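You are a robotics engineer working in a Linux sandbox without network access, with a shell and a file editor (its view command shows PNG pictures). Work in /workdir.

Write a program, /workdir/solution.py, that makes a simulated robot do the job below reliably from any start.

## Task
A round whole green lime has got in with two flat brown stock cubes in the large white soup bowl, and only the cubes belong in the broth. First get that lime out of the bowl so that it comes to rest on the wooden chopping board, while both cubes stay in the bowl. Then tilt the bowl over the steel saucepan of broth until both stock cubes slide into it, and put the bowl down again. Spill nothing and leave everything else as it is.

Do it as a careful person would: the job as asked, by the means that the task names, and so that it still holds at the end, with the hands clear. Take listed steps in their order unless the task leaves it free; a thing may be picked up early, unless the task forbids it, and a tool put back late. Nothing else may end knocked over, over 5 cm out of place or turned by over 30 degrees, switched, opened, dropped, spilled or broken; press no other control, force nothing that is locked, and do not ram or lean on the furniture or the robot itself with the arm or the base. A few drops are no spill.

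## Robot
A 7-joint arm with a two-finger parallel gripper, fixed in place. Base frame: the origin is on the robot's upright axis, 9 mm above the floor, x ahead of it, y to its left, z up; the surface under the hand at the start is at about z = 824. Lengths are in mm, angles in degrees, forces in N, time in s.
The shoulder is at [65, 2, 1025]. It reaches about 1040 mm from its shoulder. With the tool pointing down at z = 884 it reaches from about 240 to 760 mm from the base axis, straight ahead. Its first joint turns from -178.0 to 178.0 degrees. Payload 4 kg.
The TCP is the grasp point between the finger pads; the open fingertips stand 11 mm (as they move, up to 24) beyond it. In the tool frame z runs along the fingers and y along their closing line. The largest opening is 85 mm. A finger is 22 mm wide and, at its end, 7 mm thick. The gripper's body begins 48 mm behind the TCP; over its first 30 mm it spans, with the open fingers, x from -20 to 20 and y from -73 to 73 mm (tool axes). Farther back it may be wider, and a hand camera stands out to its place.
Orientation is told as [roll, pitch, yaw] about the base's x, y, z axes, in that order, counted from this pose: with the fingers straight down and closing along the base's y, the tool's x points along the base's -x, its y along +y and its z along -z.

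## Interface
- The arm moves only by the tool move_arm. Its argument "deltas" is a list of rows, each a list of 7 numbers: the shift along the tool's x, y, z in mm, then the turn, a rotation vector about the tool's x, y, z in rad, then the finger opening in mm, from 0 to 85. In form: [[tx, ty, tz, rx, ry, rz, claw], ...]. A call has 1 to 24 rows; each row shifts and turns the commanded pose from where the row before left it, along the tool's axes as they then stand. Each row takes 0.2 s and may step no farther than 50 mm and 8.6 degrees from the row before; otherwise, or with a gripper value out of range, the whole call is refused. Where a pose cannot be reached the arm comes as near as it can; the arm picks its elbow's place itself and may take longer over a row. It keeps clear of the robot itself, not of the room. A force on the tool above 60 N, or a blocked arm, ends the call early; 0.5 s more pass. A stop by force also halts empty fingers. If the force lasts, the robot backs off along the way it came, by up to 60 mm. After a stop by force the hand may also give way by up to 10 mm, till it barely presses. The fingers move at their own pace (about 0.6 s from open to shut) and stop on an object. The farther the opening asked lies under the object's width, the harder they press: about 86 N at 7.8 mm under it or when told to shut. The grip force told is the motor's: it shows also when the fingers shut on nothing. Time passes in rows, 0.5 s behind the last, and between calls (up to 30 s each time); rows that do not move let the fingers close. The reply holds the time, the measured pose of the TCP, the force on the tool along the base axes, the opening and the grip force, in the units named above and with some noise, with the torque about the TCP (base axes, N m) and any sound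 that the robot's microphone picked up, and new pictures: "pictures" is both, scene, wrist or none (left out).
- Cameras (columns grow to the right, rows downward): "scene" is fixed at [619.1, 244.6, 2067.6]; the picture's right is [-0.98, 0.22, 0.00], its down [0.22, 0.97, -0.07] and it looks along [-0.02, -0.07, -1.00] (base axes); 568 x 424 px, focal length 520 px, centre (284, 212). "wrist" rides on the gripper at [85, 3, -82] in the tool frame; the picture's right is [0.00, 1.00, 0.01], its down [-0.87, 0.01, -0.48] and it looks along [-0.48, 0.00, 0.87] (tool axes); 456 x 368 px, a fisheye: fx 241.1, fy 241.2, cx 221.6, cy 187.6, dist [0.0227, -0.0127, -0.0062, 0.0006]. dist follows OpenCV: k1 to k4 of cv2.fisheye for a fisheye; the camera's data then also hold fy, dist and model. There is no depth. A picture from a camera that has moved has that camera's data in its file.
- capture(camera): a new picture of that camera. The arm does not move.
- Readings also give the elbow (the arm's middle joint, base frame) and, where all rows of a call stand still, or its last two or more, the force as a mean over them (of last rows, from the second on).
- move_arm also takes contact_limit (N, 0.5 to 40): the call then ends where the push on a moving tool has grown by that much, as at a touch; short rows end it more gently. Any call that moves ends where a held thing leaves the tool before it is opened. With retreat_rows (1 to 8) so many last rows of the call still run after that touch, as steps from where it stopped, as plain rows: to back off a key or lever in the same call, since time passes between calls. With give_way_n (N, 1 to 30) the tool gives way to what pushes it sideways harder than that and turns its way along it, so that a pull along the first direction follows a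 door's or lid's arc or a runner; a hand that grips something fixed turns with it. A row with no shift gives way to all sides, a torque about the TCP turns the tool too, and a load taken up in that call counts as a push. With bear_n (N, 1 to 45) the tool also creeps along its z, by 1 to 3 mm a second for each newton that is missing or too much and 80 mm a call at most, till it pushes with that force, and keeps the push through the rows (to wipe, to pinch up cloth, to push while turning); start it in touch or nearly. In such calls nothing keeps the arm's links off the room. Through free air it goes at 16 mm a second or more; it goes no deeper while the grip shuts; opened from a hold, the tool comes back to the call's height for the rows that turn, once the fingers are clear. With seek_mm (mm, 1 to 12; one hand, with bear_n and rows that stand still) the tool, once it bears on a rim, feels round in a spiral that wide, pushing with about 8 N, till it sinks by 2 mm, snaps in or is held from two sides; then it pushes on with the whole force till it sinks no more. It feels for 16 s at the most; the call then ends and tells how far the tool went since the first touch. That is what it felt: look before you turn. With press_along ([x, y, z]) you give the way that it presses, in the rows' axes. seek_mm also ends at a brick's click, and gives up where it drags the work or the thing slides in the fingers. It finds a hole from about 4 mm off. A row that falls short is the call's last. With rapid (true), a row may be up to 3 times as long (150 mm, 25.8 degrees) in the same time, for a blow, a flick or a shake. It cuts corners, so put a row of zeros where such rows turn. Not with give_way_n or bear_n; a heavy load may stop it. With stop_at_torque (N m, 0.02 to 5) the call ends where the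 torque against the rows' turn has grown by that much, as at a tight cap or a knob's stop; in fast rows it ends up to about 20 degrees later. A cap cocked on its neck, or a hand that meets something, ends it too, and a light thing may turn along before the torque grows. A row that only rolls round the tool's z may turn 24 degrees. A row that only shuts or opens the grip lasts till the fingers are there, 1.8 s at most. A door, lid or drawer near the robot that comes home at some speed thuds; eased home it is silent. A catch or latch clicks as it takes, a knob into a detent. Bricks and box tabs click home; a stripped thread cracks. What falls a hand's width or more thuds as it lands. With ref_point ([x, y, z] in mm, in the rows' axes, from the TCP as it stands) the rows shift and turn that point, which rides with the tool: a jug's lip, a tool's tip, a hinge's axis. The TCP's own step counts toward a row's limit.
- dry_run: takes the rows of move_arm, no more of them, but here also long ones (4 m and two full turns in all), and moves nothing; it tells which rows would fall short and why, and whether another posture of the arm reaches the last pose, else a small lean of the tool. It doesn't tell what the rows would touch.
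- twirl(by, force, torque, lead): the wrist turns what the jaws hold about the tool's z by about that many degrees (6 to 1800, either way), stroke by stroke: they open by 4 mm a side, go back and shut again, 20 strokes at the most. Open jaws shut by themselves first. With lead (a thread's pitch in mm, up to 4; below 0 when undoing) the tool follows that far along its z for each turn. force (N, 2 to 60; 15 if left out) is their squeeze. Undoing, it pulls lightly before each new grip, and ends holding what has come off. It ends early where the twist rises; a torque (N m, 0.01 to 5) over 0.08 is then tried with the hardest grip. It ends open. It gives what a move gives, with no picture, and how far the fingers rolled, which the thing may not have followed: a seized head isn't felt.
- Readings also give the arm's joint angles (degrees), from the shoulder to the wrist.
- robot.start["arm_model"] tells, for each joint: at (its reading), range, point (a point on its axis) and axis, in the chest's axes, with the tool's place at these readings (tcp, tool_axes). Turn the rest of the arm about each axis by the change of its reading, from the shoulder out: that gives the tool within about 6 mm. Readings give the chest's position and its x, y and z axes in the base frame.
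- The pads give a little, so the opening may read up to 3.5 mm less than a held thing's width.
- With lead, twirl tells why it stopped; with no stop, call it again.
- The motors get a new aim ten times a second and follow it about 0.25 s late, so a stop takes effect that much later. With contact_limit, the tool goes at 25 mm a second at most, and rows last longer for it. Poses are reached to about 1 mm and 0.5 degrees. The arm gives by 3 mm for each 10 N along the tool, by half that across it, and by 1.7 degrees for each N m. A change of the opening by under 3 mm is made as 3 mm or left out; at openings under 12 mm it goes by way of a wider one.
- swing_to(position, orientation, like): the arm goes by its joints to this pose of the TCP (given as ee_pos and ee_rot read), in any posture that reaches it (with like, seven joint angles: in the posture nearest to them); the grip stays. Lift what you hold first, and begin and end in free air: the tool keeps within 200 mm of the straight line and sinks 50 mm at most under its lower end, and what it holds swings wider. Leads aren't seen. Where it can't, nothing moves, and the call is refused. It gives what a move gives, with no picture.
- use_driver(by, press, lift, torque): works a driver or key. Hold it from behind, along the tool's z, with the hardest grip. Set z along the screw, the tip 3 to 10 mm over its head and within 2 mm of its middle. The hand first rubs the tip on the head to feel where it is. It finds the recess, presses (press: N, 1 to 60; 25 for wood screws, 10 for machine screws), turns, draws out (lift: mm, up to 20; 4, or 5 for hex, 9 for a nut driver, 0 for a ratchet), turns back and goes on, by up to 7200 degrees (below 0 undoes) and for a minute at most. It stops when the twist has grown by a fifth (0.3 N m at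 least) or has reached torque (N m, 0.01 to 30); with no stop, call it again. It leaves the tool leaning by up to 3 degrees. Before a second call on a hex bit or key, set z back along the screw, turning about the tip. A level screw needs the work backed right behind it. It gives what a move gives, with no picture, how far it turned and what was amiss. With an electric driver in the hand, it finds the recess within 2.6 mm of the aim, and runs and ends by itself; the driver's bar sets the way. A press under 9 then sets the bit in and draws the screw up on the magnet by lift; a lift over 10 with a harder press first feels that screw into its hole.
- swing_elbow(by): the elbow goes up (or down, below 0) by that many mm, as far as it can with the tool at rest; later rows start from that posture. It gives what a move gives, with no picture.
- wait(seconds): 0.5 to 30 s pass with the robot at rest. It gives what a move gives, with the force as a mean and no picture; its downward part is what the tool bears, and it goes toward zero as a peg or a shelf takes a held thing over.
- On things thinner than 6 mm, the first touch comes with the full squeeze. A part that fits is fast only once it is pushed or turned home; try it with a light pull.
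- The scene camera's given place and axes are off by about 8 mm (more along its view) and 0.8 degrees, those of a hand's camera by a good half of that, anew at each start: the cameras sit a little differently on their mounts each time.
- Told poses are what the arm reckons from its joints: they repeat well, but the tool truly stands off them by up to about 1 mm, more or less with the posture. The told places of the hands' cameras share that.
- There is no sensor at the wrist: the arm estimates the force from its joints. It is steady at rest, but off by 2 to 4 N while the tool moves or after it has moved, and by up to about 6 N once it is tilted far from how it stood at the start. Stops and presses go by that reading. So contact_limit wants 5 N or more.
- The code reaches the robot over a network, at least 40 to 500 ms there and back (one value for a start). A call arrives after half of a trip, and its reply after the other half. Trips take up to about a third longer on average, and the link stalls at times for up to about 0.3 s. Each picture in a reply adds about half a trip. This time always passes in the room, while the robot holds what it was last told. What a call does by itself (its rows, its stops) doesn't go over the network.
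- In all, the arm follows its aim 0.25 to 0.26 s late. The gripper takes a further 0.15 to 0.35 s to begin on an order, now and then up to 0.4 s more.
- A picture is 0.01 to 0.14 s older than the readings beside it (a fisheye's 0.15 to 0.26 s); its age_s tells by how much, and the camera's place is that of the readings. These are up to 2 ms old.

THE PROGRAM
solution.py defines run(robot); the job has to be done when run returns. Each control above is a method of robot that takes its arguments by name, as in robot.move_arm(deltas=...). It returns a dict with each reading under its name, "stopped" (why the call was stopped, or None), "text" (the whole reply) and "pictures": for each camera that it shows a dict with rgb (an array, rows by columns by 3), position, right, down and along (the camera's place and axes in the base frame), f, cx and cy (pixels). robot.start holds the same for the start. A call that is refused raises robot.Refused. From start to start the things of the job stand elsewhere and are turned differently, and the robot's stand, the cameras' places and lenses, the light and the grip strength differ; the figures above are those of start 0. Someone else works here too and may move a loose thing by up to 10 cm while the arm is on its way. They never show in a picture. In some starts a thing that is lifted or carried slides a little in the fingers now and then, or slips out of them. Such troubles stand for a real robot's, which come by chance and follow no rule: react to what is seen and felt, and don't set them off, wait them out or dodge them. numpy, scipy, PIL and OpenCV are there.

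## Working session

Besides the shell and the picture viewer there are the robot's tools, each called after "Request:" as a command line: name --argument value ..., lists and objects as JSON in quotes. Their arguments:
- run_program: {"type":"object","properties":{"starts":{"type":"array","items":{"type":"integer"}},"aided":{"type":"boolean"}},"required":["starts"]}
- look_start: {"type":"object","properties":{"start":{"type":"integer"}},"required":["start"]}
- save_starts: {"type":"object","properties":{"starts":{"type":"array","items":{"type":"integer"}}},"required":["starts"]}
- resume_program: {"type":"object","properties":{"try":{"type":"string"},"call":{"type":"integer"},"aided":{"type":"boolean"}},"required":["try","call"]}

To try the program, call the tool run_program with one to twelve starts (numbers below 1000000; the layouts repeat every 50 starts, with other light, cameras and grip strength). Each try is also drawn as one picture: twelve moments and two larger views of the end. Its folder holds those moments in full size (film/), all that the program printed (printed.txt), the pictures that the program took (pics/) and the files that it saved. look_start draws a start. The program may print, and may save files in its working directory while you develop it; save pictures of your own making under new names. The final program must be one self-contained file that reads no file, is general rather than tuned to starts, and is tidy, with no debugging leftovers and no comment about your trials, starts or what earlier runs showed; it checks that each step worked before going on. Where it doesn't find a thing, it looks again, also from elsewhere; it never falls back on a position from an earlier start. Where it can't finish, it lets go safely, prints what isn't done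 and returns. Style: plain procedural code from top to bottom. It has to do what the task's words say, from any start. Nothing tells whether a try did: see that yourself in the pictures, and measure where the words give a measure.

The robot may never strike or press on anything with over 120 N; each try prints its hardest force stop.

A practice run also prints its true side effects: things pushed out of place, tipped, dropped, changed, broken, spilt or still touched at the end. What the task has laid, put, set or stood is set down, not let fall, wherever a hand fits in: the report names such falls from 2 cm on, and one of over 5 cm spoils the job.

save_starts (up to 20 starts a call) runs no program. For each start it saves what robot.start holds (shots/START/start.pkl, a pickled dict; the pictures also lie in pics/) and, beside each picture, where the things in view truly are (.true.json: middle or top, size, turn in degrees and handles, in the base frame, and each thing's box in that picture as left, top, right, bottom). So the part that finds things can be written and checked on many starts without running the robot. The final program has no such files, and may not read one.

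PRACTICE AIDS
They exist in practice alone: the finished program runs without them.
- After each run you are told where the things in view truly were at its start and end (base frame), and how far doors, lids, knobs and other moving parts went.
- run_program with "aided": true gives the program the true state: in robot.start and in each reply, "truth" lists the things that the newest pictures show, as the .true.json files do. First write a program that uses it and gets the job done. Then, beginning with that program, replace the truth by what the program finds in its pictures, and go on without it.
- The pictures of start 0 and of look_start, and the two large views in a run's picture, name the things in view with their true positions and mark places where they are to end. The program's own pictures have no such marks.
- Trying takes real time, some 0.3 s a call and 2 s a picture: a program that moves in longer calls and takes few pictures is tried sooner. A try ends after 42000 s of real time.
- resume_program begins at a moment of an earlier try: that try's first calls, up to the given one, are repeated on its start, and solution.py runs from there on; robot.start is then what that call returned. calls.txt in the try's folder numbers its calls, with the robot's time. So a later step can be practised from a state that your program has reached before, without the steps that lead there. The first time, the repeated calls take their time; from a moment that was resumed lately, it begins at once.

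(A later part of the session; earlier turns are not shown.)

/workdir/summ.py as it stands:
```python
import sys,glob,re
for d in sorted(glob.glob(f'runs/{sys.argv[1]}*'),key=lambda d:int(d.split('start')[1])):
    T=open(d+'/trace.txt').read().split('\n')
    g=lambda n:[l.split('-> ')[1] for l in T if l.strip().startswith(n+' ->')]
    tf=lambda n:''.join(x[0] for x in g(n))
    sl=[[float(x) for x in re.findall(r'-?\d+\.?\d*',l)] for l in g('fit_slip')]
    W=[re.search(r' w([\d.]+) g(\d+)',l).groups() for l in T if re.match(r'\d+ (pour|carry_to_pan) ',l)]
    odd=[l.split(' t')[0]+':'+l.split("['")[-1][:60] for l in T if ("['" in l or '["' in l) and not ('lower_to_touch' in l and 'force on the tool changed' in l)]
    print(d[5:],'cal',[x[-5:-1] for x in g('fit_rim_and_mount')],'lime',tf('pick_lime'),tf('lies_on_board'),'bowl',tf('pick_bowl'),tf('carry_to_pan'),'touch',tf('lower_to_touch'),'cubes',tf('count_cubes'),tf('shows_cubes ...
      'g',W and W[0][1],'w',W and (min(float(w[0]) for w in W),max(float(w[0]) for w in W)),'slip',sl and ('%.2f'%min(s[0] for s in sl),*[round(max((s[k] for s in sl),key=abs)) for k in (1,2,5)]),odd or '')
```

Request:
run_program --starts '[1,2,5,10]'

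```text
start 1: the program ran to its end; ended at 116 s after 47 calls; force stops 0; side effects: none; picture: runs/010_start1/film.png
truly, at the start (base frame, mm): lime middle [376.0, 189.0, 871.0], turned -84.0 degrees; chopping board top [656.0, 162.0, 858.0], turned -72.0 degrees; soup bowl middle [373.0, 211.0, 869.0], turned -83.0 degrees; saucepan middle [466.0, 532.0, 891.0], turned 178.0 degrees; stock cube middle [389.0, 215.0, 850.0], turned -84.0 degrees; stock cube middle [357.0, 211.0, 850.0], turned -83.0 degrees
truly, at the end (base frame, mm): lime middle [621.0, 11.0, 877.0], turned -90.0 degrees; chopping board top [656.0, 162.0, 858.0], turned -72.0 degrees; soup bowl middle [377.0, 212.0, 869.0], turned -83.0 degrees; saucepan middle [466.0, 532.0, 891.0], turned 178.0 degrees; teaspoon middle [560.0, 294.0, 864.0], turned 8.0 degrees; stock box lid middle [758.0, 429.0, 851.0], turned to -0.0 degrees (shut 0.0, open 150.0); small sauce bowl middle [683.0, 280.0, 874.0], turned -72.0 degrees; stock cube box middle [758.0, 430.0, 844.0], turned -27.0 degrees; ginger piece middle [622.0, 240.0, 869.0], turned -72.0 degrees; spring onion middle [528.0, 195.0, 865.0], turned -72.0 degrees; spring onion middle [569.0, 189.0, 865.0], turned -72.0 degrees; four zone key middle [255.0, 453.0, 842.0], slid to -0.0 (shut 0.0, open 1.0); three zone key middle [250.0, 495.0, 842.0], slid to -0.0 (shut 0.0, open 1.0); two zone key middle [245.0, 536.0, 842.0], slid to -0.0 (shut 0.0, open 1.0); lime half middle [752.0, 196.0, 898.0], turned -73.0 degrees; one zone key middle [240.0, 577.0, 842.0], slid to -0.0 (shut 0.0, open 1.0)
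truly, parts that move: spring onion leaf turns from -70 (shut) to 70 (open) degrees: 0 at the start, 0 to 0 on the way, 0 at the end; spring onion leaf turns from -70 (shut) to 70 (open) degrees: 0 at the start, 0 to 0 on the way, 0 at the end; spring onion leaf turns from -70 (shut) to 70 (open) degrees: -0 at the start, -0 to -0 on the way, -0 at the end; spring onion leaf turns from -70 (shut) to 70 (open) degrees: 0 at the start, 0 to 0 on the way, -0 at the end; spring onion leaf turns from -70 (shut) to 70 (open) degrees: -0 at the start, -0 to -0 on the way, -0 at the end; spring onion leaf turns from -70 (shut) to 70 (open) degrees: -0 at the start, -0 to -0 on the way, -0 at the end; four zone key slides from 0 (shut) to 1 (open) mm: -0 at the start, -0 to -0 on the way, -0 at the end; three zone key slides from 0 (shut) to 1 (open) mm: -0 at the start, -0 to -0 on the way, -0 at the end

start 2: the program ran to its end; ended at 135 s after 47 calls; force stops 0; side effects: none; picture: runs/010_start2/film.png
truly, at the start (base frame, mm): lime middle [404.0, 59.0, 874.0], turned -94.0 degrees; chopping board top [662.0, -9.0, 859.0], turned -93.0 degrees; soup bowl middle [405.0, 83.0, 870.0], turned -93.0 degrees; saucepan middle [556.0, 404.0, 893.0], turned 158.0 degrees; stock cube middle [421.0, 83.0, 851.0], turned -94.0 degrees; stock cube middle [389.0, 85.0, 851.0], turned -93.0 degrees; spring onion middle [551.0, 68.0, 867.0], turned -93.0 degrees; spring onion middle [588.0, 49.0, 867.0], turned -93.0 degrees; spring onion leaf middle [604.0, -52.0, 863.0], turned to 0.0 degrees (shut -70.0, open 70.0); spring onion leaf middle [613.0, -45.0, 862.0], turned to 0.0 degrees (shut -70.0, open 70.0); teaspoon middle [617.0, 152.0,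 866.0], turned -12.0 degrees; spring onion leaf middle [629.0, -66.0, 867.0], turned to -0.1 degrees (shut -70.0, open 70.0); ginger piece middle [657.0, 78.0, 870.0], turned -93.0 degrees; spring onion leaf middle [637.0, -60.0, 862.0], turned to -0.1 degrees (shut -70.0, open 70.0); spring onion leaf middle [649.0, -36.0, 863.0], turned to 0.1 degrees (shut -70.0, open 70.0); spring onion leaf middle [646.0, -63.0, 868.0], turned to -0.1 degrees (shut -70.0, open 70.0)
truly, at the end (base frame, mm): lime middle [726.0, -141.0, 880.0], turned -98.0 degrees; chopping board top [662.0, -9.0, 859.0], turned -93.0 degrees; soup bowl middle [405.0, 82.0, 870.0], turned -95.0 degrees; saucepan middle [556.0, 404.0, 893.0], turned 158.0 degrees; teaspoon middle [617.0, 152.0, 866.0], turned -12.0 degrees; stock box lid middle [817.0, 235.0, 853.0], turned to -0.0 degrees (shut 0.0, open 150.0); stock cube box middle [819.0, 234.0, 845.0], turned -116.0 degrees; small sauce bowl middle [730.0, 95.0, 876.0], turned -93.0 degrees; ginger piece middle [657.0, 78.0, 870.0], turned -93.0 degrees; spring onion middle [551.0, 68.0, 867.0], turned -93.0 degrees; spring onion middle [588.0, 49.0, 867.0], turned -93.0 degrees; four zone key middle [331.0, 347.0, 843.0], slid to -0.0 (shut 0.0, open 1.0); three zone key middle [333.0, 389.0, 843.0], slid to -0.0 (shut 0.0, open 1.0); two zone key middle [336.0, 431.0, 843.0], slid to -0.0 (shut 0.0, open 1.0); lime half middle [766.0, -10.0, 900.0], turned -93.0 degrees; one zone key middle [338.0, 473.0, 843.0], slid to -0.0 (shut 0.0, open 1.0)
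truly, parts that move: spring onion leaf turns from -70 (shut) to 70 (open) degrees: 0 at the start, 0 to 0 on the way, 0 at the end; spring onion leaf turns from -70 (shut) to 70 (open) degrees: 0 at the start, 0 to 0 on the way, 0 at the end; spring onion leaf turns from -70 (shut) to 70 (open) degrees: -0.1 at the start, -0.1 to -0 on the way, -0 at the end; spring onion leaf turns from -70 (shut) to 70 (open) degrees: -0.1 at the start, -0.1 to -0 on the way, -0 at the end; spring onion leaf turns from -70 (shut) to 70 (open) degrees: 0.1 at the start, 0 to 0.1 on the way, -0 at the end; spring onion leaf turns from -70 (shut) to 70 (open) degrees: -0.1 at the start, -0.1 to -0 on the way, -0 at the end; four zone key slides from 0 (shut) to 1 (open) mm: -0 at the start, -0 to -0 on the way, -0 at the end; stock box lid turns from 0 (shut) to 150 (open) degrees: -0 at the start, -0 to -0 on the way, -0 at the end

start 5: the program ran to its end; ended at 135 s after 46 calls; force stops 0; side effects: none; picture: runs/010_start5/film.png
truly, at the start (base frame, mm): lime middle [358.0, 124.0, 872.0], turned -86.0 degrees; chopping board top [634.0, 60.0, 854.0], turned -80.0 degrees; soup bowl middle [358.0, 145.0, 865.0], turned -89.0 degrees; saucepan middle [496.0, 409.0, 887.0], turned 155.0 degrees; stock cube middle [374.0, 145.0, 847.0], turned -89.0 degrees; stock cube middle [342.0, 145.0, 847.0], turned -89.0 degrees; spring onion middle [511.0, 109.0, 862.0], turned -80.0 degrees; spring onion middle [551.0, 98.0, 862.0], turned -80.0 degrees; teaspoon middle [556.0, 204.0, 861.0], turned 1.0 degrees; four zone key middle [266.0, 398.0, 838.0], slid to -0.0 (shut 0.0, open 1.0)
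truly, at the end (base frame, mm): lime middle [728.0, -44.0, 877.0], turned -102.0 degrees; soup bowl middle [360.0, 142.0, 865.0], turned -88.0 degrees; saucepan middle [496.0, 409.0, 887.0], turned 155.0 degrees; teaspoon middle [556.0, 204.0, 861.0], turned 1.0 degrees; small sauce bowl middle [676.0, 174.0, 871.0], turned -80.0 degrees; stock box lid middle [758.0, 321.0, 848.0], turned to -0.0 degrees (shut 0.0, open 150.0); stock cube box middle [758.0, 320.0, 841.0], turned -134.0 degrees; ginger piece middle [610.0, 142.0, 866.0], turned -80.0 degrees; spring onion middle [511.0, 109.0, 862.0], turned -80.0 degrees; spring onion middle [551.0, 98.0, 862.0], turned -80.0 degrees; lime half middle [734.0, 82.0, 895.0], turned -80.0 degrees; glass citrus juicer middle [729.0, 76.0, 878.0], turned 141.0 degrees; oak chopping board middle [634.0, 60.0, 844.0], turned -80.0 degrees; spring onion leaf middle [628.0, 31.0, 858.0], turned to 0.0 degrees (shut -70.0, open 70.0); spring onion leaf middle [595.0, 14.0, 857.0], turned to -0.0 degrees (shut -70.0, open 70.0); spring onion leaf middle [631.0, 5.0, 863.0], turned to 0.0 degrees (shut -70.0, open 70.0)
truly, parts that move: four zone key slides from 0 (shut) to 1 (open) mm: -0 at the start, -0 to -0 on the way, -0 at the end; spring onion leaf turns from -70 (shut) to 70 (open) degrees: 0 at the start, 0 to 0 on the way, 0 at the end; spring onion leaf turns from -70 (shut) to 70 (open) degrees: -0 at the start, -0 to -0 on the way, -0 at the end; spring onion leaf turns from -70 (shut) to 70 (open) degrees: -0 at the start, -0 to -0 on the way, 0 at the end; spring onion leaf turns from -70 (shut) to 70 (open) degrees: 0 at the start, 0 to 0 on the way, 0 at the end; spring onion leaf turns from -70 (shut) to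 70 (open) degrees: -0 at the start, -0 to -0 on the way, 0 at the end; spring onion leaf turns from -70 (shut) to 70 (open) degrees: -0 at the start, -0 to -0 on the way, 0 at the end; top utensil unit drawer slides from 0 (shut) to 439 (open) mm: 0 at the start, 0 to 0 on the way, 0 at the end

start 10: the program ran to its end; ended at 132 s after 46 calls; force stops 0; side effects: none; picture: runs/010_start10/film.png
truly, at the start (base frame, mm): lime middle [120.0, -345.0, 875.0], turned -175.0 degrees; chopping board top [95.0, -624.0, 856.0], turned -173.0 degrees; soup bowl middle [143.0, -343.0, 867.0], turned -175.0 degrees; saucepan middle [532.0, -526.0, 890.0], turned -9.0 degrees; stock cube middle [146.0, -359.0, 848.0], turned -175.0 degrees; stock cube middle [143.0, -327.0, 848.0], turned -173.0 degrees; spring onion middle [152.0, -503.0, 864.0], turned -173.0 degrees; spring onion leaf middle [44.0, -575.0, 860.0], turned to 0.0 degrees (shut -70.0, open 70.0); spring onion middle [139.0, -543.0, 864.0], turned -173.0 degrees; spring onion leaf middle [51.0, -582.0, 859.0], turned to 0.0 degrees (shut -70.0, open 70.0); spring onion leaf middle [34.0, -602.0, 864.0], turned to -0.1 degrees (shut -70.0, open 70.0); spring onion leaf middle [40.0, -618.0, 865.0], turned to -0.1 degrees (shut -70.0, open 70.0); spring onion leaf middle [41.0, -608.0, 859.0], turned to -0.1 degrees (shut -70.0, open 70.0)
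truly, at the end (base frame, mm): lime middle [-58.0, -561.0, 880.0], turned 176.0 degrees; chopping board top [95.0, -624.0, 856.0], turned -173.0 degrees; soup bowl middle [144.0, -345.0, 867.0], turned -167.0 degrees; saucepan middle [532.0, -526.0, 890.0], turned -9.0 degrees; teaspoon middle [245.0, -554.0, 863.0], turned -93.0 degrees; stock box lid middle [363.0, -714.0, 850.0], turned to -0.0 degrees (shut 0.0, open 150.0); stock cube box middle [364.0, -716.0, 843.0], turned -160.0 degrees; ginger piece middle [180.0, -605.0, 867.0], turned -173.0 degrees; small sauce bowl middle [208.0, -674.0, 873.0], turned -173.0 degrees; spring onion middle [152.0, -503.0, 864.0], turned -173.0 degrees; spring onion middle [139.0, -543.0, 864.0], turned -173.0 degrees; four zone key middle [391.0, -230.0, 840.0], slid to -0.0 (shut 0.0, open 1.0); three zone key middle [433.0, -226.0, 840.0], slid to -0.0 (shut 0.0, open 1.0); two zone key middle [475.0, -222.0, 840.0], slid to -0.0 (shut 0.0, open 1.0); one zone key middle [517.0, -218.0, 840.0], slid to -0.0 (shut 0.0, open 1.0); oak chopping board middle [95.0, -624.0, 846.0], turned -173.0 degrees
truly, parts that move: spring onion leaf turns from -70 (shut) to 70 (open) degrees: 0 at the start, 0 to 0 on the way, 0 at the end; spring onion leaf turns from -70 (shut) to 70 (open) degrees: 0 at the start, 0 to 0 on the way, 0 at the end; spring onion leaf turns from -70 (shut) to 70 (open) degrees: -0.1 at the start, -0.1 to -0 on the way, -0 at the end; spring onion leaf turns from -70 (shut) to 70 (open) degrees: -0.1 at the start, -0.1 to -0 on the way, -0 at the end; spring onion leaf turns from -70 (shut) to 70 (open) degrees: -0.1 at the start, -0.1 to -0 on the way, -0 at the end; spring onion leaf turns from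 -70 (shut) to 70 (open) degrees: 0 at the start, 0 to 0 on the way, -0 at the end; four zone key slides from 0 (shut) to 1 (open) mm: -0 at the start, -0 to -0 on the way, -0 at the end; top utensil unit drawer slides from 0 (shut) to 445 (open) mm: 0 at the start, 0 to 0 on the way, 0 at the end
```

```bash
cd /workdir && python3 summ.py 010; cat runs/010_start*/printed.txt; cat runs/010_start2/trace.txt | cut -c1-190
```

```text
010_start1 cal ['0.32'] lime T FT bowl T T touch TT cubes 20 F g 90 w (10.4, 10.4) slip ('0.58', -2, 2, -6) 
010_start2 cal ['0.28'] lime T FT bowl T T touch TT cubes 20 F g 26 w (10.8, 10.8) slip ('0.66', 2, 1, -8) 
010_start5 cal ['0.24'] lime T FT bowl T T touch TT cubes 20 F g 85 w (9.6, 9.6) slip ('0.61', 3, -3, 20) 
010_start10 cal ['0.26'] lime T FT bowl T T touch TT cubes 20 F g 58 w (9.9, 10.5) slip ('0.55', -2, 1, 7) 
      begin -> 
      spot_bowl -> (0.79 [407.   78.1 937.7  70. ])
      spot_bowl -> (0.78 [416.9  81.7 897.4  70. ])
      search_bowl -> [416.9  81.7 897.4  70. ]
1 measure_bowl t6 [ 416.6   66.9 1159.6] F[-1  0 -1] w85.3 g0 j[11  7  1 78  0 95 93]  
2 measure_bowl t7 [ 416.5   67.1 1159.9] F[-1  0 -1] w85.3 g0 j[11  7  1 78  0 95 93] P 
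4 measure_bowl t9 [ 416.6   67.1 1159.8] F[-1  0 -1] w85.3 g0 j[11  7  1 78  0 95 92] P 
      spot_bowl -> (0.82 [408.9  73.7 897.4  70. ])
5 measure_bowl t13 [ 363.2   79.7 1023.1] F[-1  0  0] w85.3 g0 j[ 27   5 -10 110  24  72 -24] P 
      spot_bowl -> (0.80 [399.7  73.2 897.4  69.4])
6 measure_bowl t15 [ 366.4   41.7 1027.2] F[-1  1 -2] w85.3 g0 j[ -3   9  10 104 -20  80  40] P 
      spot_bowl -> (0.82 [396.7  78.8 897.4  68.8])
7 measure_bowl t19 [404.1  31.4 984.6] F[-2  0  0] w85.3 g0 j[  2   9  -4 108   1  62  97] P 
      spot_bowl -> (0.81 [407.9  73.8 897.4  68.5])
      fit_rim_and_mount -> ([405.1  82.5 903.   70.1] [  0.2  -3.5 -13.7  -0.    0.    0. ] 0.28)
      measure_bowl -> None
      free_spot -> ([ 717.1 -169.5  860.2] 60.00)
      free_spot -> ([613.1 110.5 860.2] 42.38)
      free_spot -> ([609.1 108.5 860.2] 42.05)
      free_spot -> ([ 713.1 -169.5  860.2] 60.00)
8 find_board t23 [ 673.4 -185.6 1059.2] F[-1  0  1] w85.3 g0 j[-15  40   6  47  -5  83  95] P 
      free_spot -> ([ 725.1 -149.5  860.2] 60.53)
      find_board -> [ 725.1 -149.5  860.2]
9 measure_lime t27 [357.6  26.9 992. ] F[-1  0  0] w85.3 g0 j[ -2   3  -7 114   0  63  98] P 
10 measure_lime t29 [463.3  24.9 992. ] F[-2  0  0] w85.3 g0 j[-1 16 -6 98  2 66 94] P 
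      fit_lime -> {mid=[403.9  59.  874.8] rad=20.11 yaw=80.46 slo=-10.82 mis=0.43}
      measure_lime -> {mid=[403.9  59.  874.8] rad=20.11 yaw=80.46 slo=-10.82 mis=0.43}
      lies_on_board -> False
11 locate_bowl t30 [ 412.4   35.7 1000.4] F[-1 -1 -1] w85.3 g0 j[ -1  10  -8 105   2  65  96] P 
      spot_bowl -> (0.79 [406.1  81.5 903.   70.1])
      locate_bowl -> <pic>
12 pick_lime t32 [404.9  71.5 962.4] F[-2  1 -1] w52.4 g0 j[ 12  14  -7 108  10  62  56] P 
13 pick_lime t36 [403.7  60.5 888. ] F[-2  0  0] w52.1 g0 j[ 12  20  -6 116  13  48  54]  
14 pick_lime t38 [404.1  61.  888.4] F[-3  1  2] w40.8 g15 j[ 12  20  -6 116  13  48  54]  
15 pick_lime t41 [404.4  70.7 967.6] F[-2  0 -2] w40.8 g14 j[ 12  13  -8 108  10  63  57]  
      pick_lime -> True
16 place_lime t45 [ 702.9 -185.1  991. ] F[-2  1 -2] w40.8 g14 j[-16  51  -1  37   0  87  93] P 
      free_spot -> ([ 725.1 -149.5  860.2] 60.00)
17 place_lime t48 [ 725.4 -148.9  906.3] F[0 0 0] w40.5 g14 j[-13  61  -1  32   0  87  90]  
18 lower_to_touch t50 [ 725.9 -148.6  895.6] F[-2  0 -2] w40.5 g14 j[-13  61  -1  33   1  86  89]  ['stopped in row 8: the force on the tool changed by as much as was asked; the commanded po
      lower_to_touch -> True
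19 release_lime t52 [ 725.5 -149.4  895.7] F[-1  0 -1] w46.4 g0 j[-13  61  -1  33   1  86  90]  
20 release_lime t54 [ 725.5 -149.4  895.7] F[-1  0 -1] w56.4 g0 j[-13  61  -1  33   1  86  90]  
21 release_lime t56 [ 725.3 -148.1  950.4] F[ 0  0 -2] w56.4 g0 j[-13  61   0  23   1  96  90]  
      release_lime -> None
      place_lime -> [ 725.1 -149.5  860.2]
22 measure_lime t57 [ 659.3 -177.5  999. ] F[-1  1  0] w85.3 g0 j[-17  48  -2  42   1  90  94] P 
23 measure_lime t59 [ 736.1 -190.1 1006.4] F[-2  0  0] w85.3 g0 j[-17  48  -2  43   1  75  93] P 
      fit_lime -> {mid=[ 725.9 -143.2  877.6] rad=21.27 yaw=78.62 slo=-11.32 mis=0.36}
      measure_lime -> {mid=[ 725.9 -143.2  877.6] rad=21.27 yaw=78.62 slo=-11.32 mis=0.36}
      lies_on_board -> True
      spot_pan -> (0.80 [638.  350.1 942.9  90.4])
25 measure_pan t64 [ 573.7  274.5 1114.3] F[-1  1 -2] w85.3 g0 j[ 24  42 -13  32   9 106  90] P 
      spot_pan -> (0.72 [638.  372.6 942.9  87.7])
26 measure_pan t66 [ 643.2  337.4 1121.2] F[-2  0 -1] w85.3 g0 j[ 24  38 -15  42  10  80  89] P 
      spot_pan -> (0.74 [638.  370.1 942.9  90.4])
      measure_pan -> None
27 locate_bowl t70 [ 412.4   35.9 1000.6] F[-2  0 -1] w85.3 g0 j[  0  10  -7 105   2  66  96] P 
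      spot_bowl -> (0.79 [406.5  81.6 903.   70.1])
      locate_bowl -> <pic>
      count_cubes -> 2
28 pick_bowl t73 [325.9 122.3 953.6] F[0 0 0] w34.0 g0 j[  6   1 -38 129  26  47   2] P 
      spot_bowl -> (0.67 [405.2  82.5 903.   70.1])
29 pick_bowl t76 [344.4 113.4 895.5] F[-2 -1  0] w34.0 g0 j[ 10  11 -34 134  43  37 -14]  
30 pick_bowl t79 [344.9 113.2 895.3] F[-2  0  0] w10.8 g26 j[  9  11 -34 134  43  37 -14]  
31 pick_bowl t81 [343.  113.7 927.6] F[-1 -1 -6] w10.8 g25 j[  6   6 -36 131  34  42  -4] P 
      fit_slip -> (0.69 [ 1.6  0.6 -0.5 -0.4 -5.4])
      pick_bowl -> True
32 carry_to_pan t85 [ 408.3  167.7 1066.6] F[-2 -1 -5] w10.8 g26 j[  6   3 -34 104  22  63  26]  
33 carry_to_pan t89 [ 569.9  307.7 1082.7] F[-2  0 -6] w10.8 g26 j[ 13  29 -38  71  30  68  56] P 
      fit_slip -> (0.72 [-0.2 -0.7  0.3  0.3 -2.9])
      spot_pan -> (0.57 [633.5 370.9 950.7  87.7])
      carry_to_pan -> True
      choose_lip_side -> 30
34 pour t94 [ 556.1  431.  1075.8] F[ 0  0 -6] w10.8 g26 j[ 17  46 -39  44   6  82  18] P 
      fit_slip -> (0.71 [ 0.1  0.1 -0.1  0.3 -2.9])
35 pour t98 [ 582.4  434.5 1087.1] F[-2 -1 -6] w10.8 g26 j[ -3  48 -51  64 -15  55  17] P 
      fit_slip -> (0.72 [-0.6 -0.5  0.1  0.1 -1.6])
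36 pour t101 [ 595.3  405.9 1095.1] F[-2 -1 -7] w10.8 g26 j[-17  56 -64  75 -24  44  29] P 
      fit_slip -> (0.73 [ 0.5  0.5 -0.2 -0.3 -5.5])
37 pour t104 [ 601.   374.5 1094.1] F[-2  0 -6] w10.8 g26 j[-26  69 -75  84 -30  36  42] P 
      fit_slip -> (0.66 [ 1.6  0.4 -0.3 -0.7 -8.1])
      shows_cubes -> False
38 pour t110 [ 557.3  374.4 1040.9] F[-1  0 -6] w10.8 g26 j[ 28  36 -30  64  34  73  34] P 
      pour -> None
      fit_slip -> (0.72 [ 0.5 -0.3 -0.3 -0.5 -5.2])
39 put_bowl_down t115 [ 346.3  112.7 1029.7] F[-1  1 -6] w10.8 g26 j[ 13  -6 -23 118  18  59  19] P 
      fit_slip -> (0.66 [ 0.9  0.1 -0.1 -1.3 -5.6])
40 put_bowl_down t118 [347.1 112.  935.7] F[-1  0 -4] w10.8 g26 j[ 15   4 -26 130  30  42   1] P 
      fit_slip -> (0.66 [ 0.   0.9  0.5  0.  -1.5])
41 put_bowl_down t120 [344.  113.1 906.7] F[-2  0 -5] w10.8 g26 j[ 17   9 -25 132  37  39  -7]  
42 lower_to_touch t123 [343.9 113.7 894.8] F[-1 -1 -3] w10.8 g25 j[ 19  11 -24 134  41  36 -12]  ['stopped in row 9: the force on the tool changed by as much as was asked; the commanded pose
      lower_to_touch -> True
43 put_bowl_down t125 [344.  113.3 893.6] F[-2  0 -1] w19.2 g0 j[ 19  11 -24 134  41  37 -12]  
44 put_bowl_down t127 [344.  113.3 893.7] F[-2  0 -1] w34.3 g0 j[ 19  11 -24 134  41  37 -12]  
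45 put_bowl_down t128 [325.1 123.7 955.5] F[ 0 -1 -2] w34.3 g0 j[ 17   1 -28 128  26  48   2]  
      put_bowl_down -> None
46 locate_bowl t131 [413.2  35.  999.9] F[-2  0 -1] w85.3 g0 j[ -1  10  -7 105   1  66  96] P 
      spot_bowl -> (0.82 [406.2  81.5 903.   70.1])
      locate_bowl -> <pic>
      count_cubes -> 0
47  t135 [ 622.5  318.1 1088.6] F[-1  0 -1] w85.3 g0 j[ 23  38 -15  48  10  80  89] P 
```

View /workdir/runs/010_start2/film.png

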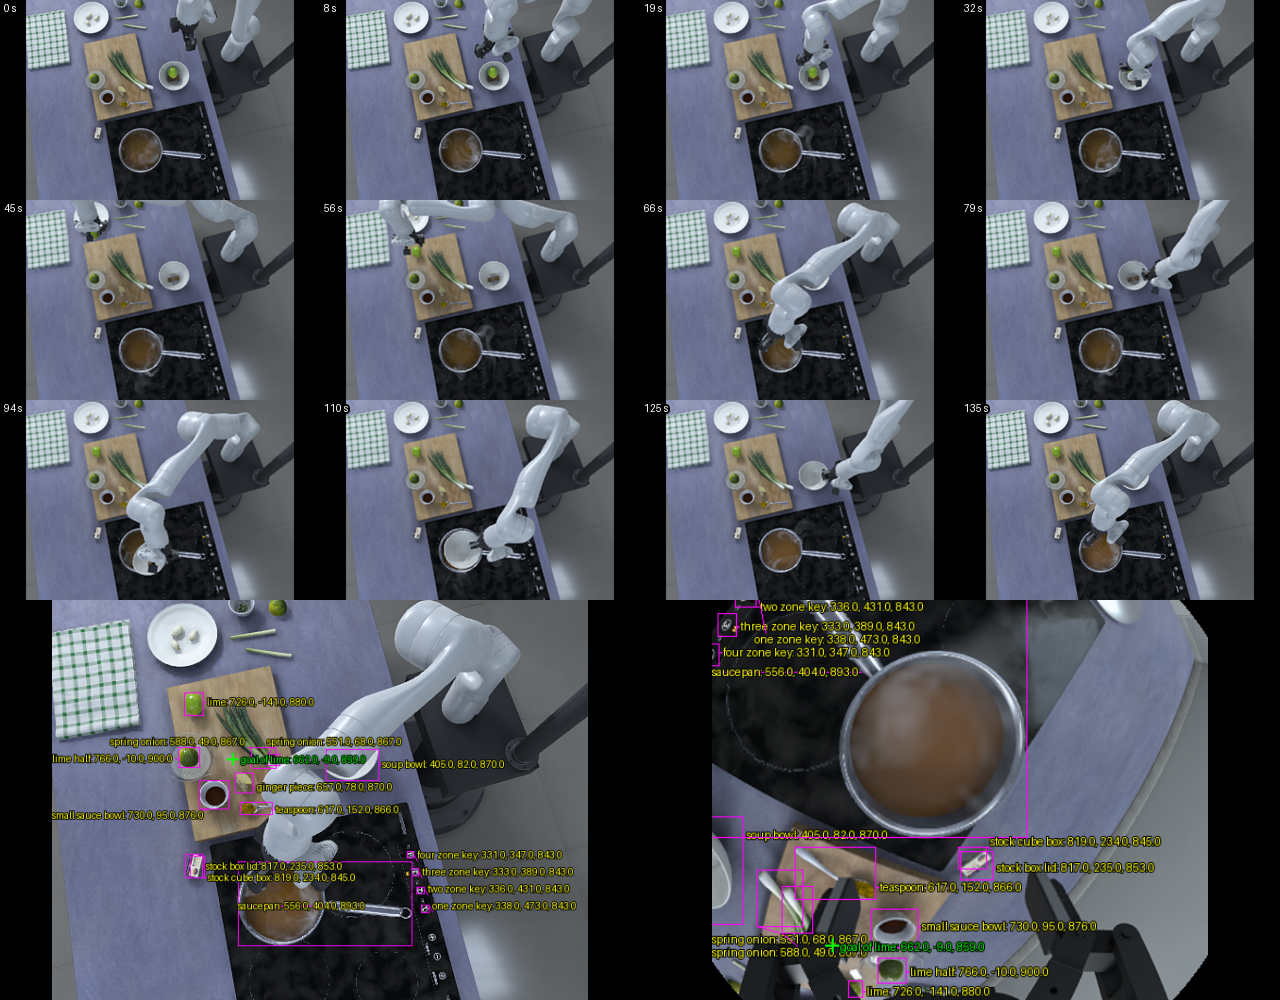

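```bash
cd /workdir && grep -A40 'count_cubes -> 2' runs/010_start5/trace.txt | cut -c1-150; grep -A40 'count_cubes -> 2' runs/010_start10/trace.txt | cut -c1-150; cat t2.py t1.py show.py vl.py
```

```text
      count_cubes -> 2
28 pick_bowl t74 [274.2 172.2 947.5] F[ 2 -1  0] w34.3 g0 j[ 20   1 -40 130  27  48  -6] P 
      spot_bowl -> (0.59 [360.3 145.9 896.7  69.4])
29 pick_bowl t78 [294.  166.  889.7] F[ 2 -1  3] w34.3 g0 j[ 20  13 -41 136  45  40 -24]  
30 pick_bowl t80 [294.1 165.9 889.7] F[ 2 -1  3] w9.9 g84 j[ 20  12 -41 136  45  40 -24]  
31 pick_bowl t82 [293.8 165.5 919.9] F[ 0 -1 -4] w9.9 g85 j[ 15   7 -43 133  35  43 -12] P 
      fit_slip -> (0.68 [ 0.7  0.2 -1.2 -0.1 -1.9])
      pick_bowl -> True
32 carry_to_pan t88 [ 512.7  310.1 1072.9] F[-2 -2 -1] w9.6 g85 j[ 12  23 -38  81  26  63  56] P 
      fit_slip -> (0.69 [-0.5 -0.3 -1.4  0.5  0.4])
      spot_pan -> (0.58 [578.1 369.4 936.2  86.8])
      carry_to_pan -> True
      choose_lip_side -> 30
33 pour t93 [ 492.7  429.7 1063.2] F[-1 -1  0] w9.6 g84 j[ 15  40 -39  59   2  74  18] P 
      fit_slip -> (0.72 [-0.1 -0.1 -2.   0.4 -0.9])
34 pour t97 [ 519.5  435.8 1073. ] F[ 0  2 -3] w9.6 g85 j[ -6  43 -51  77 -21  50  22] P 
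      fit_slip -> (0.76 [-1.2 -0.5 -1.1  0.8  1.8])
35 pour t100 [ 532.1  405.3 1080.6] F[ 0 -2  0] w9.6 g85 j[-19  54 -63  86 -32  42  37] P 
      fit_slip -> (0.72 [-0.7 -0.9 -1.3  0.7  0.9])
36 pour t104 [ 541.   372.3 1079.6] F[ 0 -1  0] w9.6 g85 j[-29  69 -74  94 -39  34  52] P 
      fit_slip -> (0.74 [ 0.3 -2.5 -1.2  0.4 -1.3])
      shows_cubes -> False
37 pour t110 [ 495.1  373.8 1031.1] F[ 1  2 -1] w9.6 g85 j[ 27  29 -31  79  30  63  32] P 
      pour -> None
      fit_slip -> (0.70 [-1.2 -1.9 -1.2 -0.4  0.6])
38 put_bowl_down t115 [ 293.   165.8 1025.7] F[ 1 -1 -1] w3.3 g80 j[ 22  -8 -28 120  16  59  14] P 
      fit_slip -> (0.61 [ 2.7 -3.  -1.  -4.4 14.7])
39 put_bowl_down t117 [292.9 164.5 949.8] F[ 1  1 -2] w3.3 g80 j[ 21  -2 -31 132  24  43   2] P 
      fit_slip -> (0.68 [ 1.4 -2.3 -0.1 -3.2 20.1])
40 put_bowl_down t120 [289.9 164.9 923.9] F[-1  0  0] w3.3 g81 j[ 23   3 -33 135  32  39  -8]  
41 lower_to_touch t122 [289.8 164.9 911.1] F[ 0 -1 -4] w2.6 g80 j[ 25   5 -33 136  37  37 -14]  ['stopped in row 9: the force on the tool changed by a
      lower_to_touch -> True
42 put_bowl_down t124 [289.9 164.5 911.4] F[ 0 -1 -1] w10.9 g0 j[ 24   5 -33 136  36  38 -13]  
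43 put_bowl_down t126 [289.9 164.5 911.4] F[ 0 -1 -1] w34.0 g0 j[ 24   5 -33 136  36  38 -13]  
44 put_bowl_down t128 [267.5 168.9 972.7] F[ 1 -1  0] w34.0 g0 j[ 24  -6 -33 130  20  50   3]  
      put_bowl_down -> None
45 locate_bowl t131 [384.6 101.5 990. ] F[-1 -3  2] w85.1 g0 j[ 10   8  -8 108   2  63  98] P 
      spot_bowl -> (0.84 [361.3 140.9 896.7  69.4])
      locate_bowl -> <pic>
      count_cubes -> 0
46  t135 [ 593.4  340.9 1075.3] F[-1  0  1] w85.1 g0 j[ 30  46 -10  33   7  97  92] P 
      count_cubes -> 2
28 pick_bowl t73 [ 181.3 -263.7  948.9] F[0 2 1] w33.6 g0 j[-74   1 -28 130  26  45   3] P 
      spot_bowl -> (0.46 [ 140.5 -345.4  898.7   70.1])
29 pick_bowl t76 [ 171.8 -282.4  892.3] F[0 2 2] w33.6 g0 j[-71  10 -24 135  42  35 -12]  
30 pick_bowl t79 [ 172.  -282.3  892.8] F[0 3 2] w11.7 g58 j[-72  10 -24 135  41  35 -11]  
31 pick_bowl t82 [ 172.8 -281.9  922.7] F[ 1  4 -2] w11.7 g58 j[-74   6 -25 132  33  40  -2] P 
      fit_slip -> (0.65 [ 0.4 -0.5 -0.2 -0.8 -0. ])
      pick_bowl -> True
32 carry_to_pan t88 [ 373.6 -450.6 1077.1] F[ 0  0 -3] w10.5 g58 j[-74  22 -32  80  21  63  61] P 
      fit_slip -> (0.68 [-1.7 -0.  -0.7  0.9  6.9])
      spot_pan -> (0.52 [ 441.9 -505.9  938.6   87.7])
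      carry_to_pan -> True
      choose_lip_side -> 30
33 pour t92 [ 492.4 -430.5 1073. ] F[ 0  4 -2] w9.9 g57 j[-71  38 -30  57  -6  77  22] P 
      fit_slip -> (0.70 [-0.9 -0.9 -0.9  1.6  4.2])
34 pour t96 [ 497.3 -456.6 1079.6] F[-1  5 -1] w9.9 g58 j[-93  40 -43  78 -31  52  29] P 
      fit_slip -> (0.77 [-1.2 -0.4 -0.9 -0.6  2.9])
35 pour t99 [ 467.8 -470.1 1083.1] F[-1  3 -3] w9.9 g57 j[-106   49  -54   86  -43   47   44] P 
      fit_slip -> (0.72 [-1.  -0.6 -0.7 -0.3  3.6])
36 pour t102 [ 434.9 -479.8 1082.9] F[ 0  4 -3] w9.9 g58 j[-116   62  -64   93  -52   42   62] P 
      fit_slip -> (0.71 [-0.1  0.8 -0.3 -1.2  1. ])
      shows_cubes -> False
37 pour t108 [ 439.9 -431.3 1037.8] F[ 0  4 -3] w9.9 g58 j[-56  29 -24  75  28  67  34] P 
      pour -> None
      fit_slip -> (0.67 [-1.2  1.  -0.1 -0.3  5.4])
38 put_bowl_down t113 [ 172.9 -281.  1036.1] F[0 3 0] w9.9 g58 j[-65  -5 -14 117  19  62  18] P 
      fit_slip -> (0.55 [ 0.6  0.   0.4 -0.8  1.3])
39 put_bowl_down t116 [ 172.4 -281.6  937.8] F[-1  0 -1] w9.9 g58 j[-64   3 -14 131  29  42   4] P 
      fit_slip -> (0.57 [ 0.6 -0.1 -0.7  0.7  3. ])
40 put_bowl_down t118 [ 173.  -279.8  907.1] F[ 0  3 -1] w9.9 g58 j[-62   7 -13 134  34  36  -3]  
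41 lower_to_touch t121 [ 173.9 -281.1  896. ] F[-1  1  2] w9.9 g58 j[-64   9 -16 135  39  34 -10]  ['stopped in row 8: the force on the tool changed b
      lower_to_touch -> True
42 put_bowl_down t122 [ 173.1 -280.7  896. ] F[-1  1  3] w18.0 g0 j[-65   9 -17 135  38  34  -8]  
43 put_bowl_down t124 [ 173.1 -280.7  896. ] F[-1  1  3] w33.9 g0 j[-65   9 -17 135  38  34  -8]  
44 put_bowl_down t126 [ 182.8 -260.3  957.7] F[ 0  2 -1] w33.9 g0 j[-65  -1 -19 130  25  47   3]  
      put_bowl_down -> None
45 locate_bowl t128 [ 100.2 -357.5  994.3] F[2 4 0] w85.2 g0 j[-84  10   0 105   0  65  98] P 
      spot_bowl -> (0.78 [ 141.5 -344.4  898.7   70.1])
      locate_bowl -> <pic>
      count_cubes -> 0
46  t132 [ 402.9 -518.2 1077.9] F[-1  2  2] w85.2 g0 j[-60  37  -7  49   4  84  92] P 
from t1 import *; import sys
def tp(r): return np.array(r['ee_pos']),Rotation.from_euler('xyz',r['ee_rot'],degrees=True).as_matrix()@TOOL_DOWN
def draw(r,st,last=np.zeros(5),slip=None):
    p=prep(r['pictures']['wrist'],st['mount']); T=tp(r); t0=time.time(); sc=0
    if slip is None: sc,slip=fit_slip(p,T,st['bowl'][3],last)
    c,A=bowl_in_tool(st['bowl'][3],slip[None]); pts,ac,sh=bowl_edges(st['bowl'][3],slip[None],(camera(p)[0]-T[0])@T[1])
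    im=p['rgb'][:,:,::-1].copy()
    for u in project(p,T[0]+pts[0][sh[0]]@T[1].T): cv2.circle(im,tuple(np.round(u).astype(int).tolist()),2,(0,0,255),-1)
    return im,sc,slip,T[0]+T[1]@c[0],T[1]@A[0],time.time()-t0
if __name__=='__main__':
  ims=[]
  for run,idx in (('007_start2',[31,32,37,35,36,38,52]),('007_start0',[31,36]),('007_start3',[36])):
    L=log(run)
    for i in idx:
        im,sc,slip,c,A,dt=draw(L[i][1],L[i][1]['_state']); ims.append(im); print(run,i,'%.2f'%sc,slip,'%.1fs'%dt)
  sheet(ims,5,'v/a.png',.7)
  st={'mount':np.array([-.3,-2.5,2.5,0,-.0035,-.009]),'bowl':[0,0,0,71.7]}
  k=0
  for t,r in log('005'):
    if r.get('pictures') and r['grip_force']>10:
        k+=1
        if k%4!=2 and k not in(12,16): continue
        im,sc,slip,c,A,dt=draw(r,st); b=[x for x in r['truth'] if x['name']=='soup bowl'][0]
        print('%.2f'%sc,slip,r['width'],'err',c-A[:,2]*32.5-b['centre'],round(np.degrees(np.arccos(A[2,2]))-b['tilt'],1))
from p1_vision import *; from vl import *; from mont import load; import json,time
np.set_printoptions(precision=1,suppress=True,linewidth=200)
def prep(p,m=None,g=None): return dict(p,mount=np.zeros(6) if m is None else m,gain=np.ones(3) if g is None else g)
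if __name__=='__main__':
  print([r['text'][-400:] for t,r in log('005') if 'short' in r['text'] or 'reach' in r['text']][:1])
  for s in range(20):
    d=load(s); T={t['name']:t for t in json.load(open(f'shots/{s}/pics/000_wrist.true.json'))['things']+json.load(open(f'shots/{s}/pics/000_scene.true.json'))['things']}
    b=T['soup bowl']; tb=np.array([*b['centre'][:2],b['foot_top_z'][1]]); rad=sum(b['size'][:2])/4
    sp=T['saucepan']; pr=sp['size'][1]/2; pc=np.array(sp['centre'])-heading(sp['yaw'])*(sp['size'][0]/2-pr); pc[2]=sp['foot_top_z'][1]
    o=[];t0=time.time()
    for c in ('scene','wrist'):
        p=prep(d['pictures'][c]); a=np.array(d['ee_pos'])-[0,0,310]
        sc,rim=spot_bowl(p,a,600,70,np.arange(.8,1.25,.03),True)
        o+=['%.2f'%sc,rim[:3]-tb]
        rgb,_=colours(p,ring_grid(rim,rim[3]*np.arange(.75,.95,.02))); w=np.median(rgb.reshape(-1,3),0); p['gain']=w.mean()/w
        sc,rim=spot_pan(p,at_height(tb,tb[2]+rad*(PAN_HEIGHT-BOWL_HEIGHT)),650,rad*PAN_RADIUS)
        o+=['pan %.2f'%sc,rim-[*pc,pr] if rim is not None else None]
    print(s,*o)
  for run,tags,tb,tl in (('003',['v0','v1','v2','v3'],[427,139,931,71.5],[427,117,905]),('002',['cap','a','c','tilt25'][:3],[424,44,887,69],[422,22,860])):
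    L={}
    for t,r in log(run): L.setdefault(t,r)
    m=np.zeros(6); views=[]; lv=[]
    for t in tags:
        p=prep(L[t]['pictures']['wrist'],m)
        sc,rim=spot_bowl(p,np.array(tb[:3]),200,70,np.arange(.9,1.11,.025)); pts,rim=trace_rim(p,rim); print(t,sc,rim,len(pts))
        views.append((p,sight_lines(p,pts)))
        lv.append((p,sight_lines(p,lime_outlines(p,rim[:3]-[0,0,27],70)[0][1])))
    rim,m[:],mis=fit_rim_and_mount(views,rim); print(rim-tb,m[:3],np.degrees(m[3:]),mis)
    l=fit_lime(lv,rim[:3]-[0,0,27]); print(l,l['middle']-tl)
import sys
from vl import *
# usage: show.py run scale cols idx[s]...
L=log(sys.argv[1]); ims=[]
for a in sys.argv[4:]:
    tag,r=L[int(a.rstrip('s'))]; im=r['pictures']['scene' if a.endswith('s') else 'wrist']['rgb'][:,:,::-1].copy()
    if a.endswith('s'): im=cv2.resize(im,(493,368),interpolation=cv2.INTER_AREA)
    cv2.putText(im,tag,(5,24),0,0.8,(0,0,255),2); ims.append(im)
sheet(ims,int(sys.argv[3]),'v/a.png',float(sys.argv[2]))
import pickle,sys,numpy as np,cv2,glob
def log(run): return pickle.load(open(glob.glob(f'runs/{run}*/**/log.pkl',recursive=True)[0],'rb'))
def sheet(ims,cols,path,sc=1):
    h=max(i.shape[0] for i in ims); w=max(i.shape[1] for i in ims)
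    ims=[cv2.copyMakeBorder(i,0,h-i.shape[0],0,w-i.shape[1],0) for i in ims]
    while len(ims)%cols: ims.append(ims[0]*0)
    o=np.vstack([np.hstack(ims[i:i+cols]) for i in range(0,len(ims),cols)])
    cv2.imwrite(path,cv2.resize(o,None,fx=sc,fy=sc,interpolation=cv2.INTER_CUBIC if sc>1 else cv2.INTER_AREA))
if __name__=='__main__':
    ims=[]
    for tag,r in log(sys.argv[1]):
        for c,p in (r.get('pictures') or {}).items():
            if c in sys.argv[2]:
                im=p['rgb'][:,:,::-1].copy(); cv2.putText(im,tag,(5,20),0,0.6,(0,0,255),2); ims.append(im)
    sheet(ims,4,'v/a.png',float(sys.argv[3]) if len(sys.argv)>3 else 1)
```

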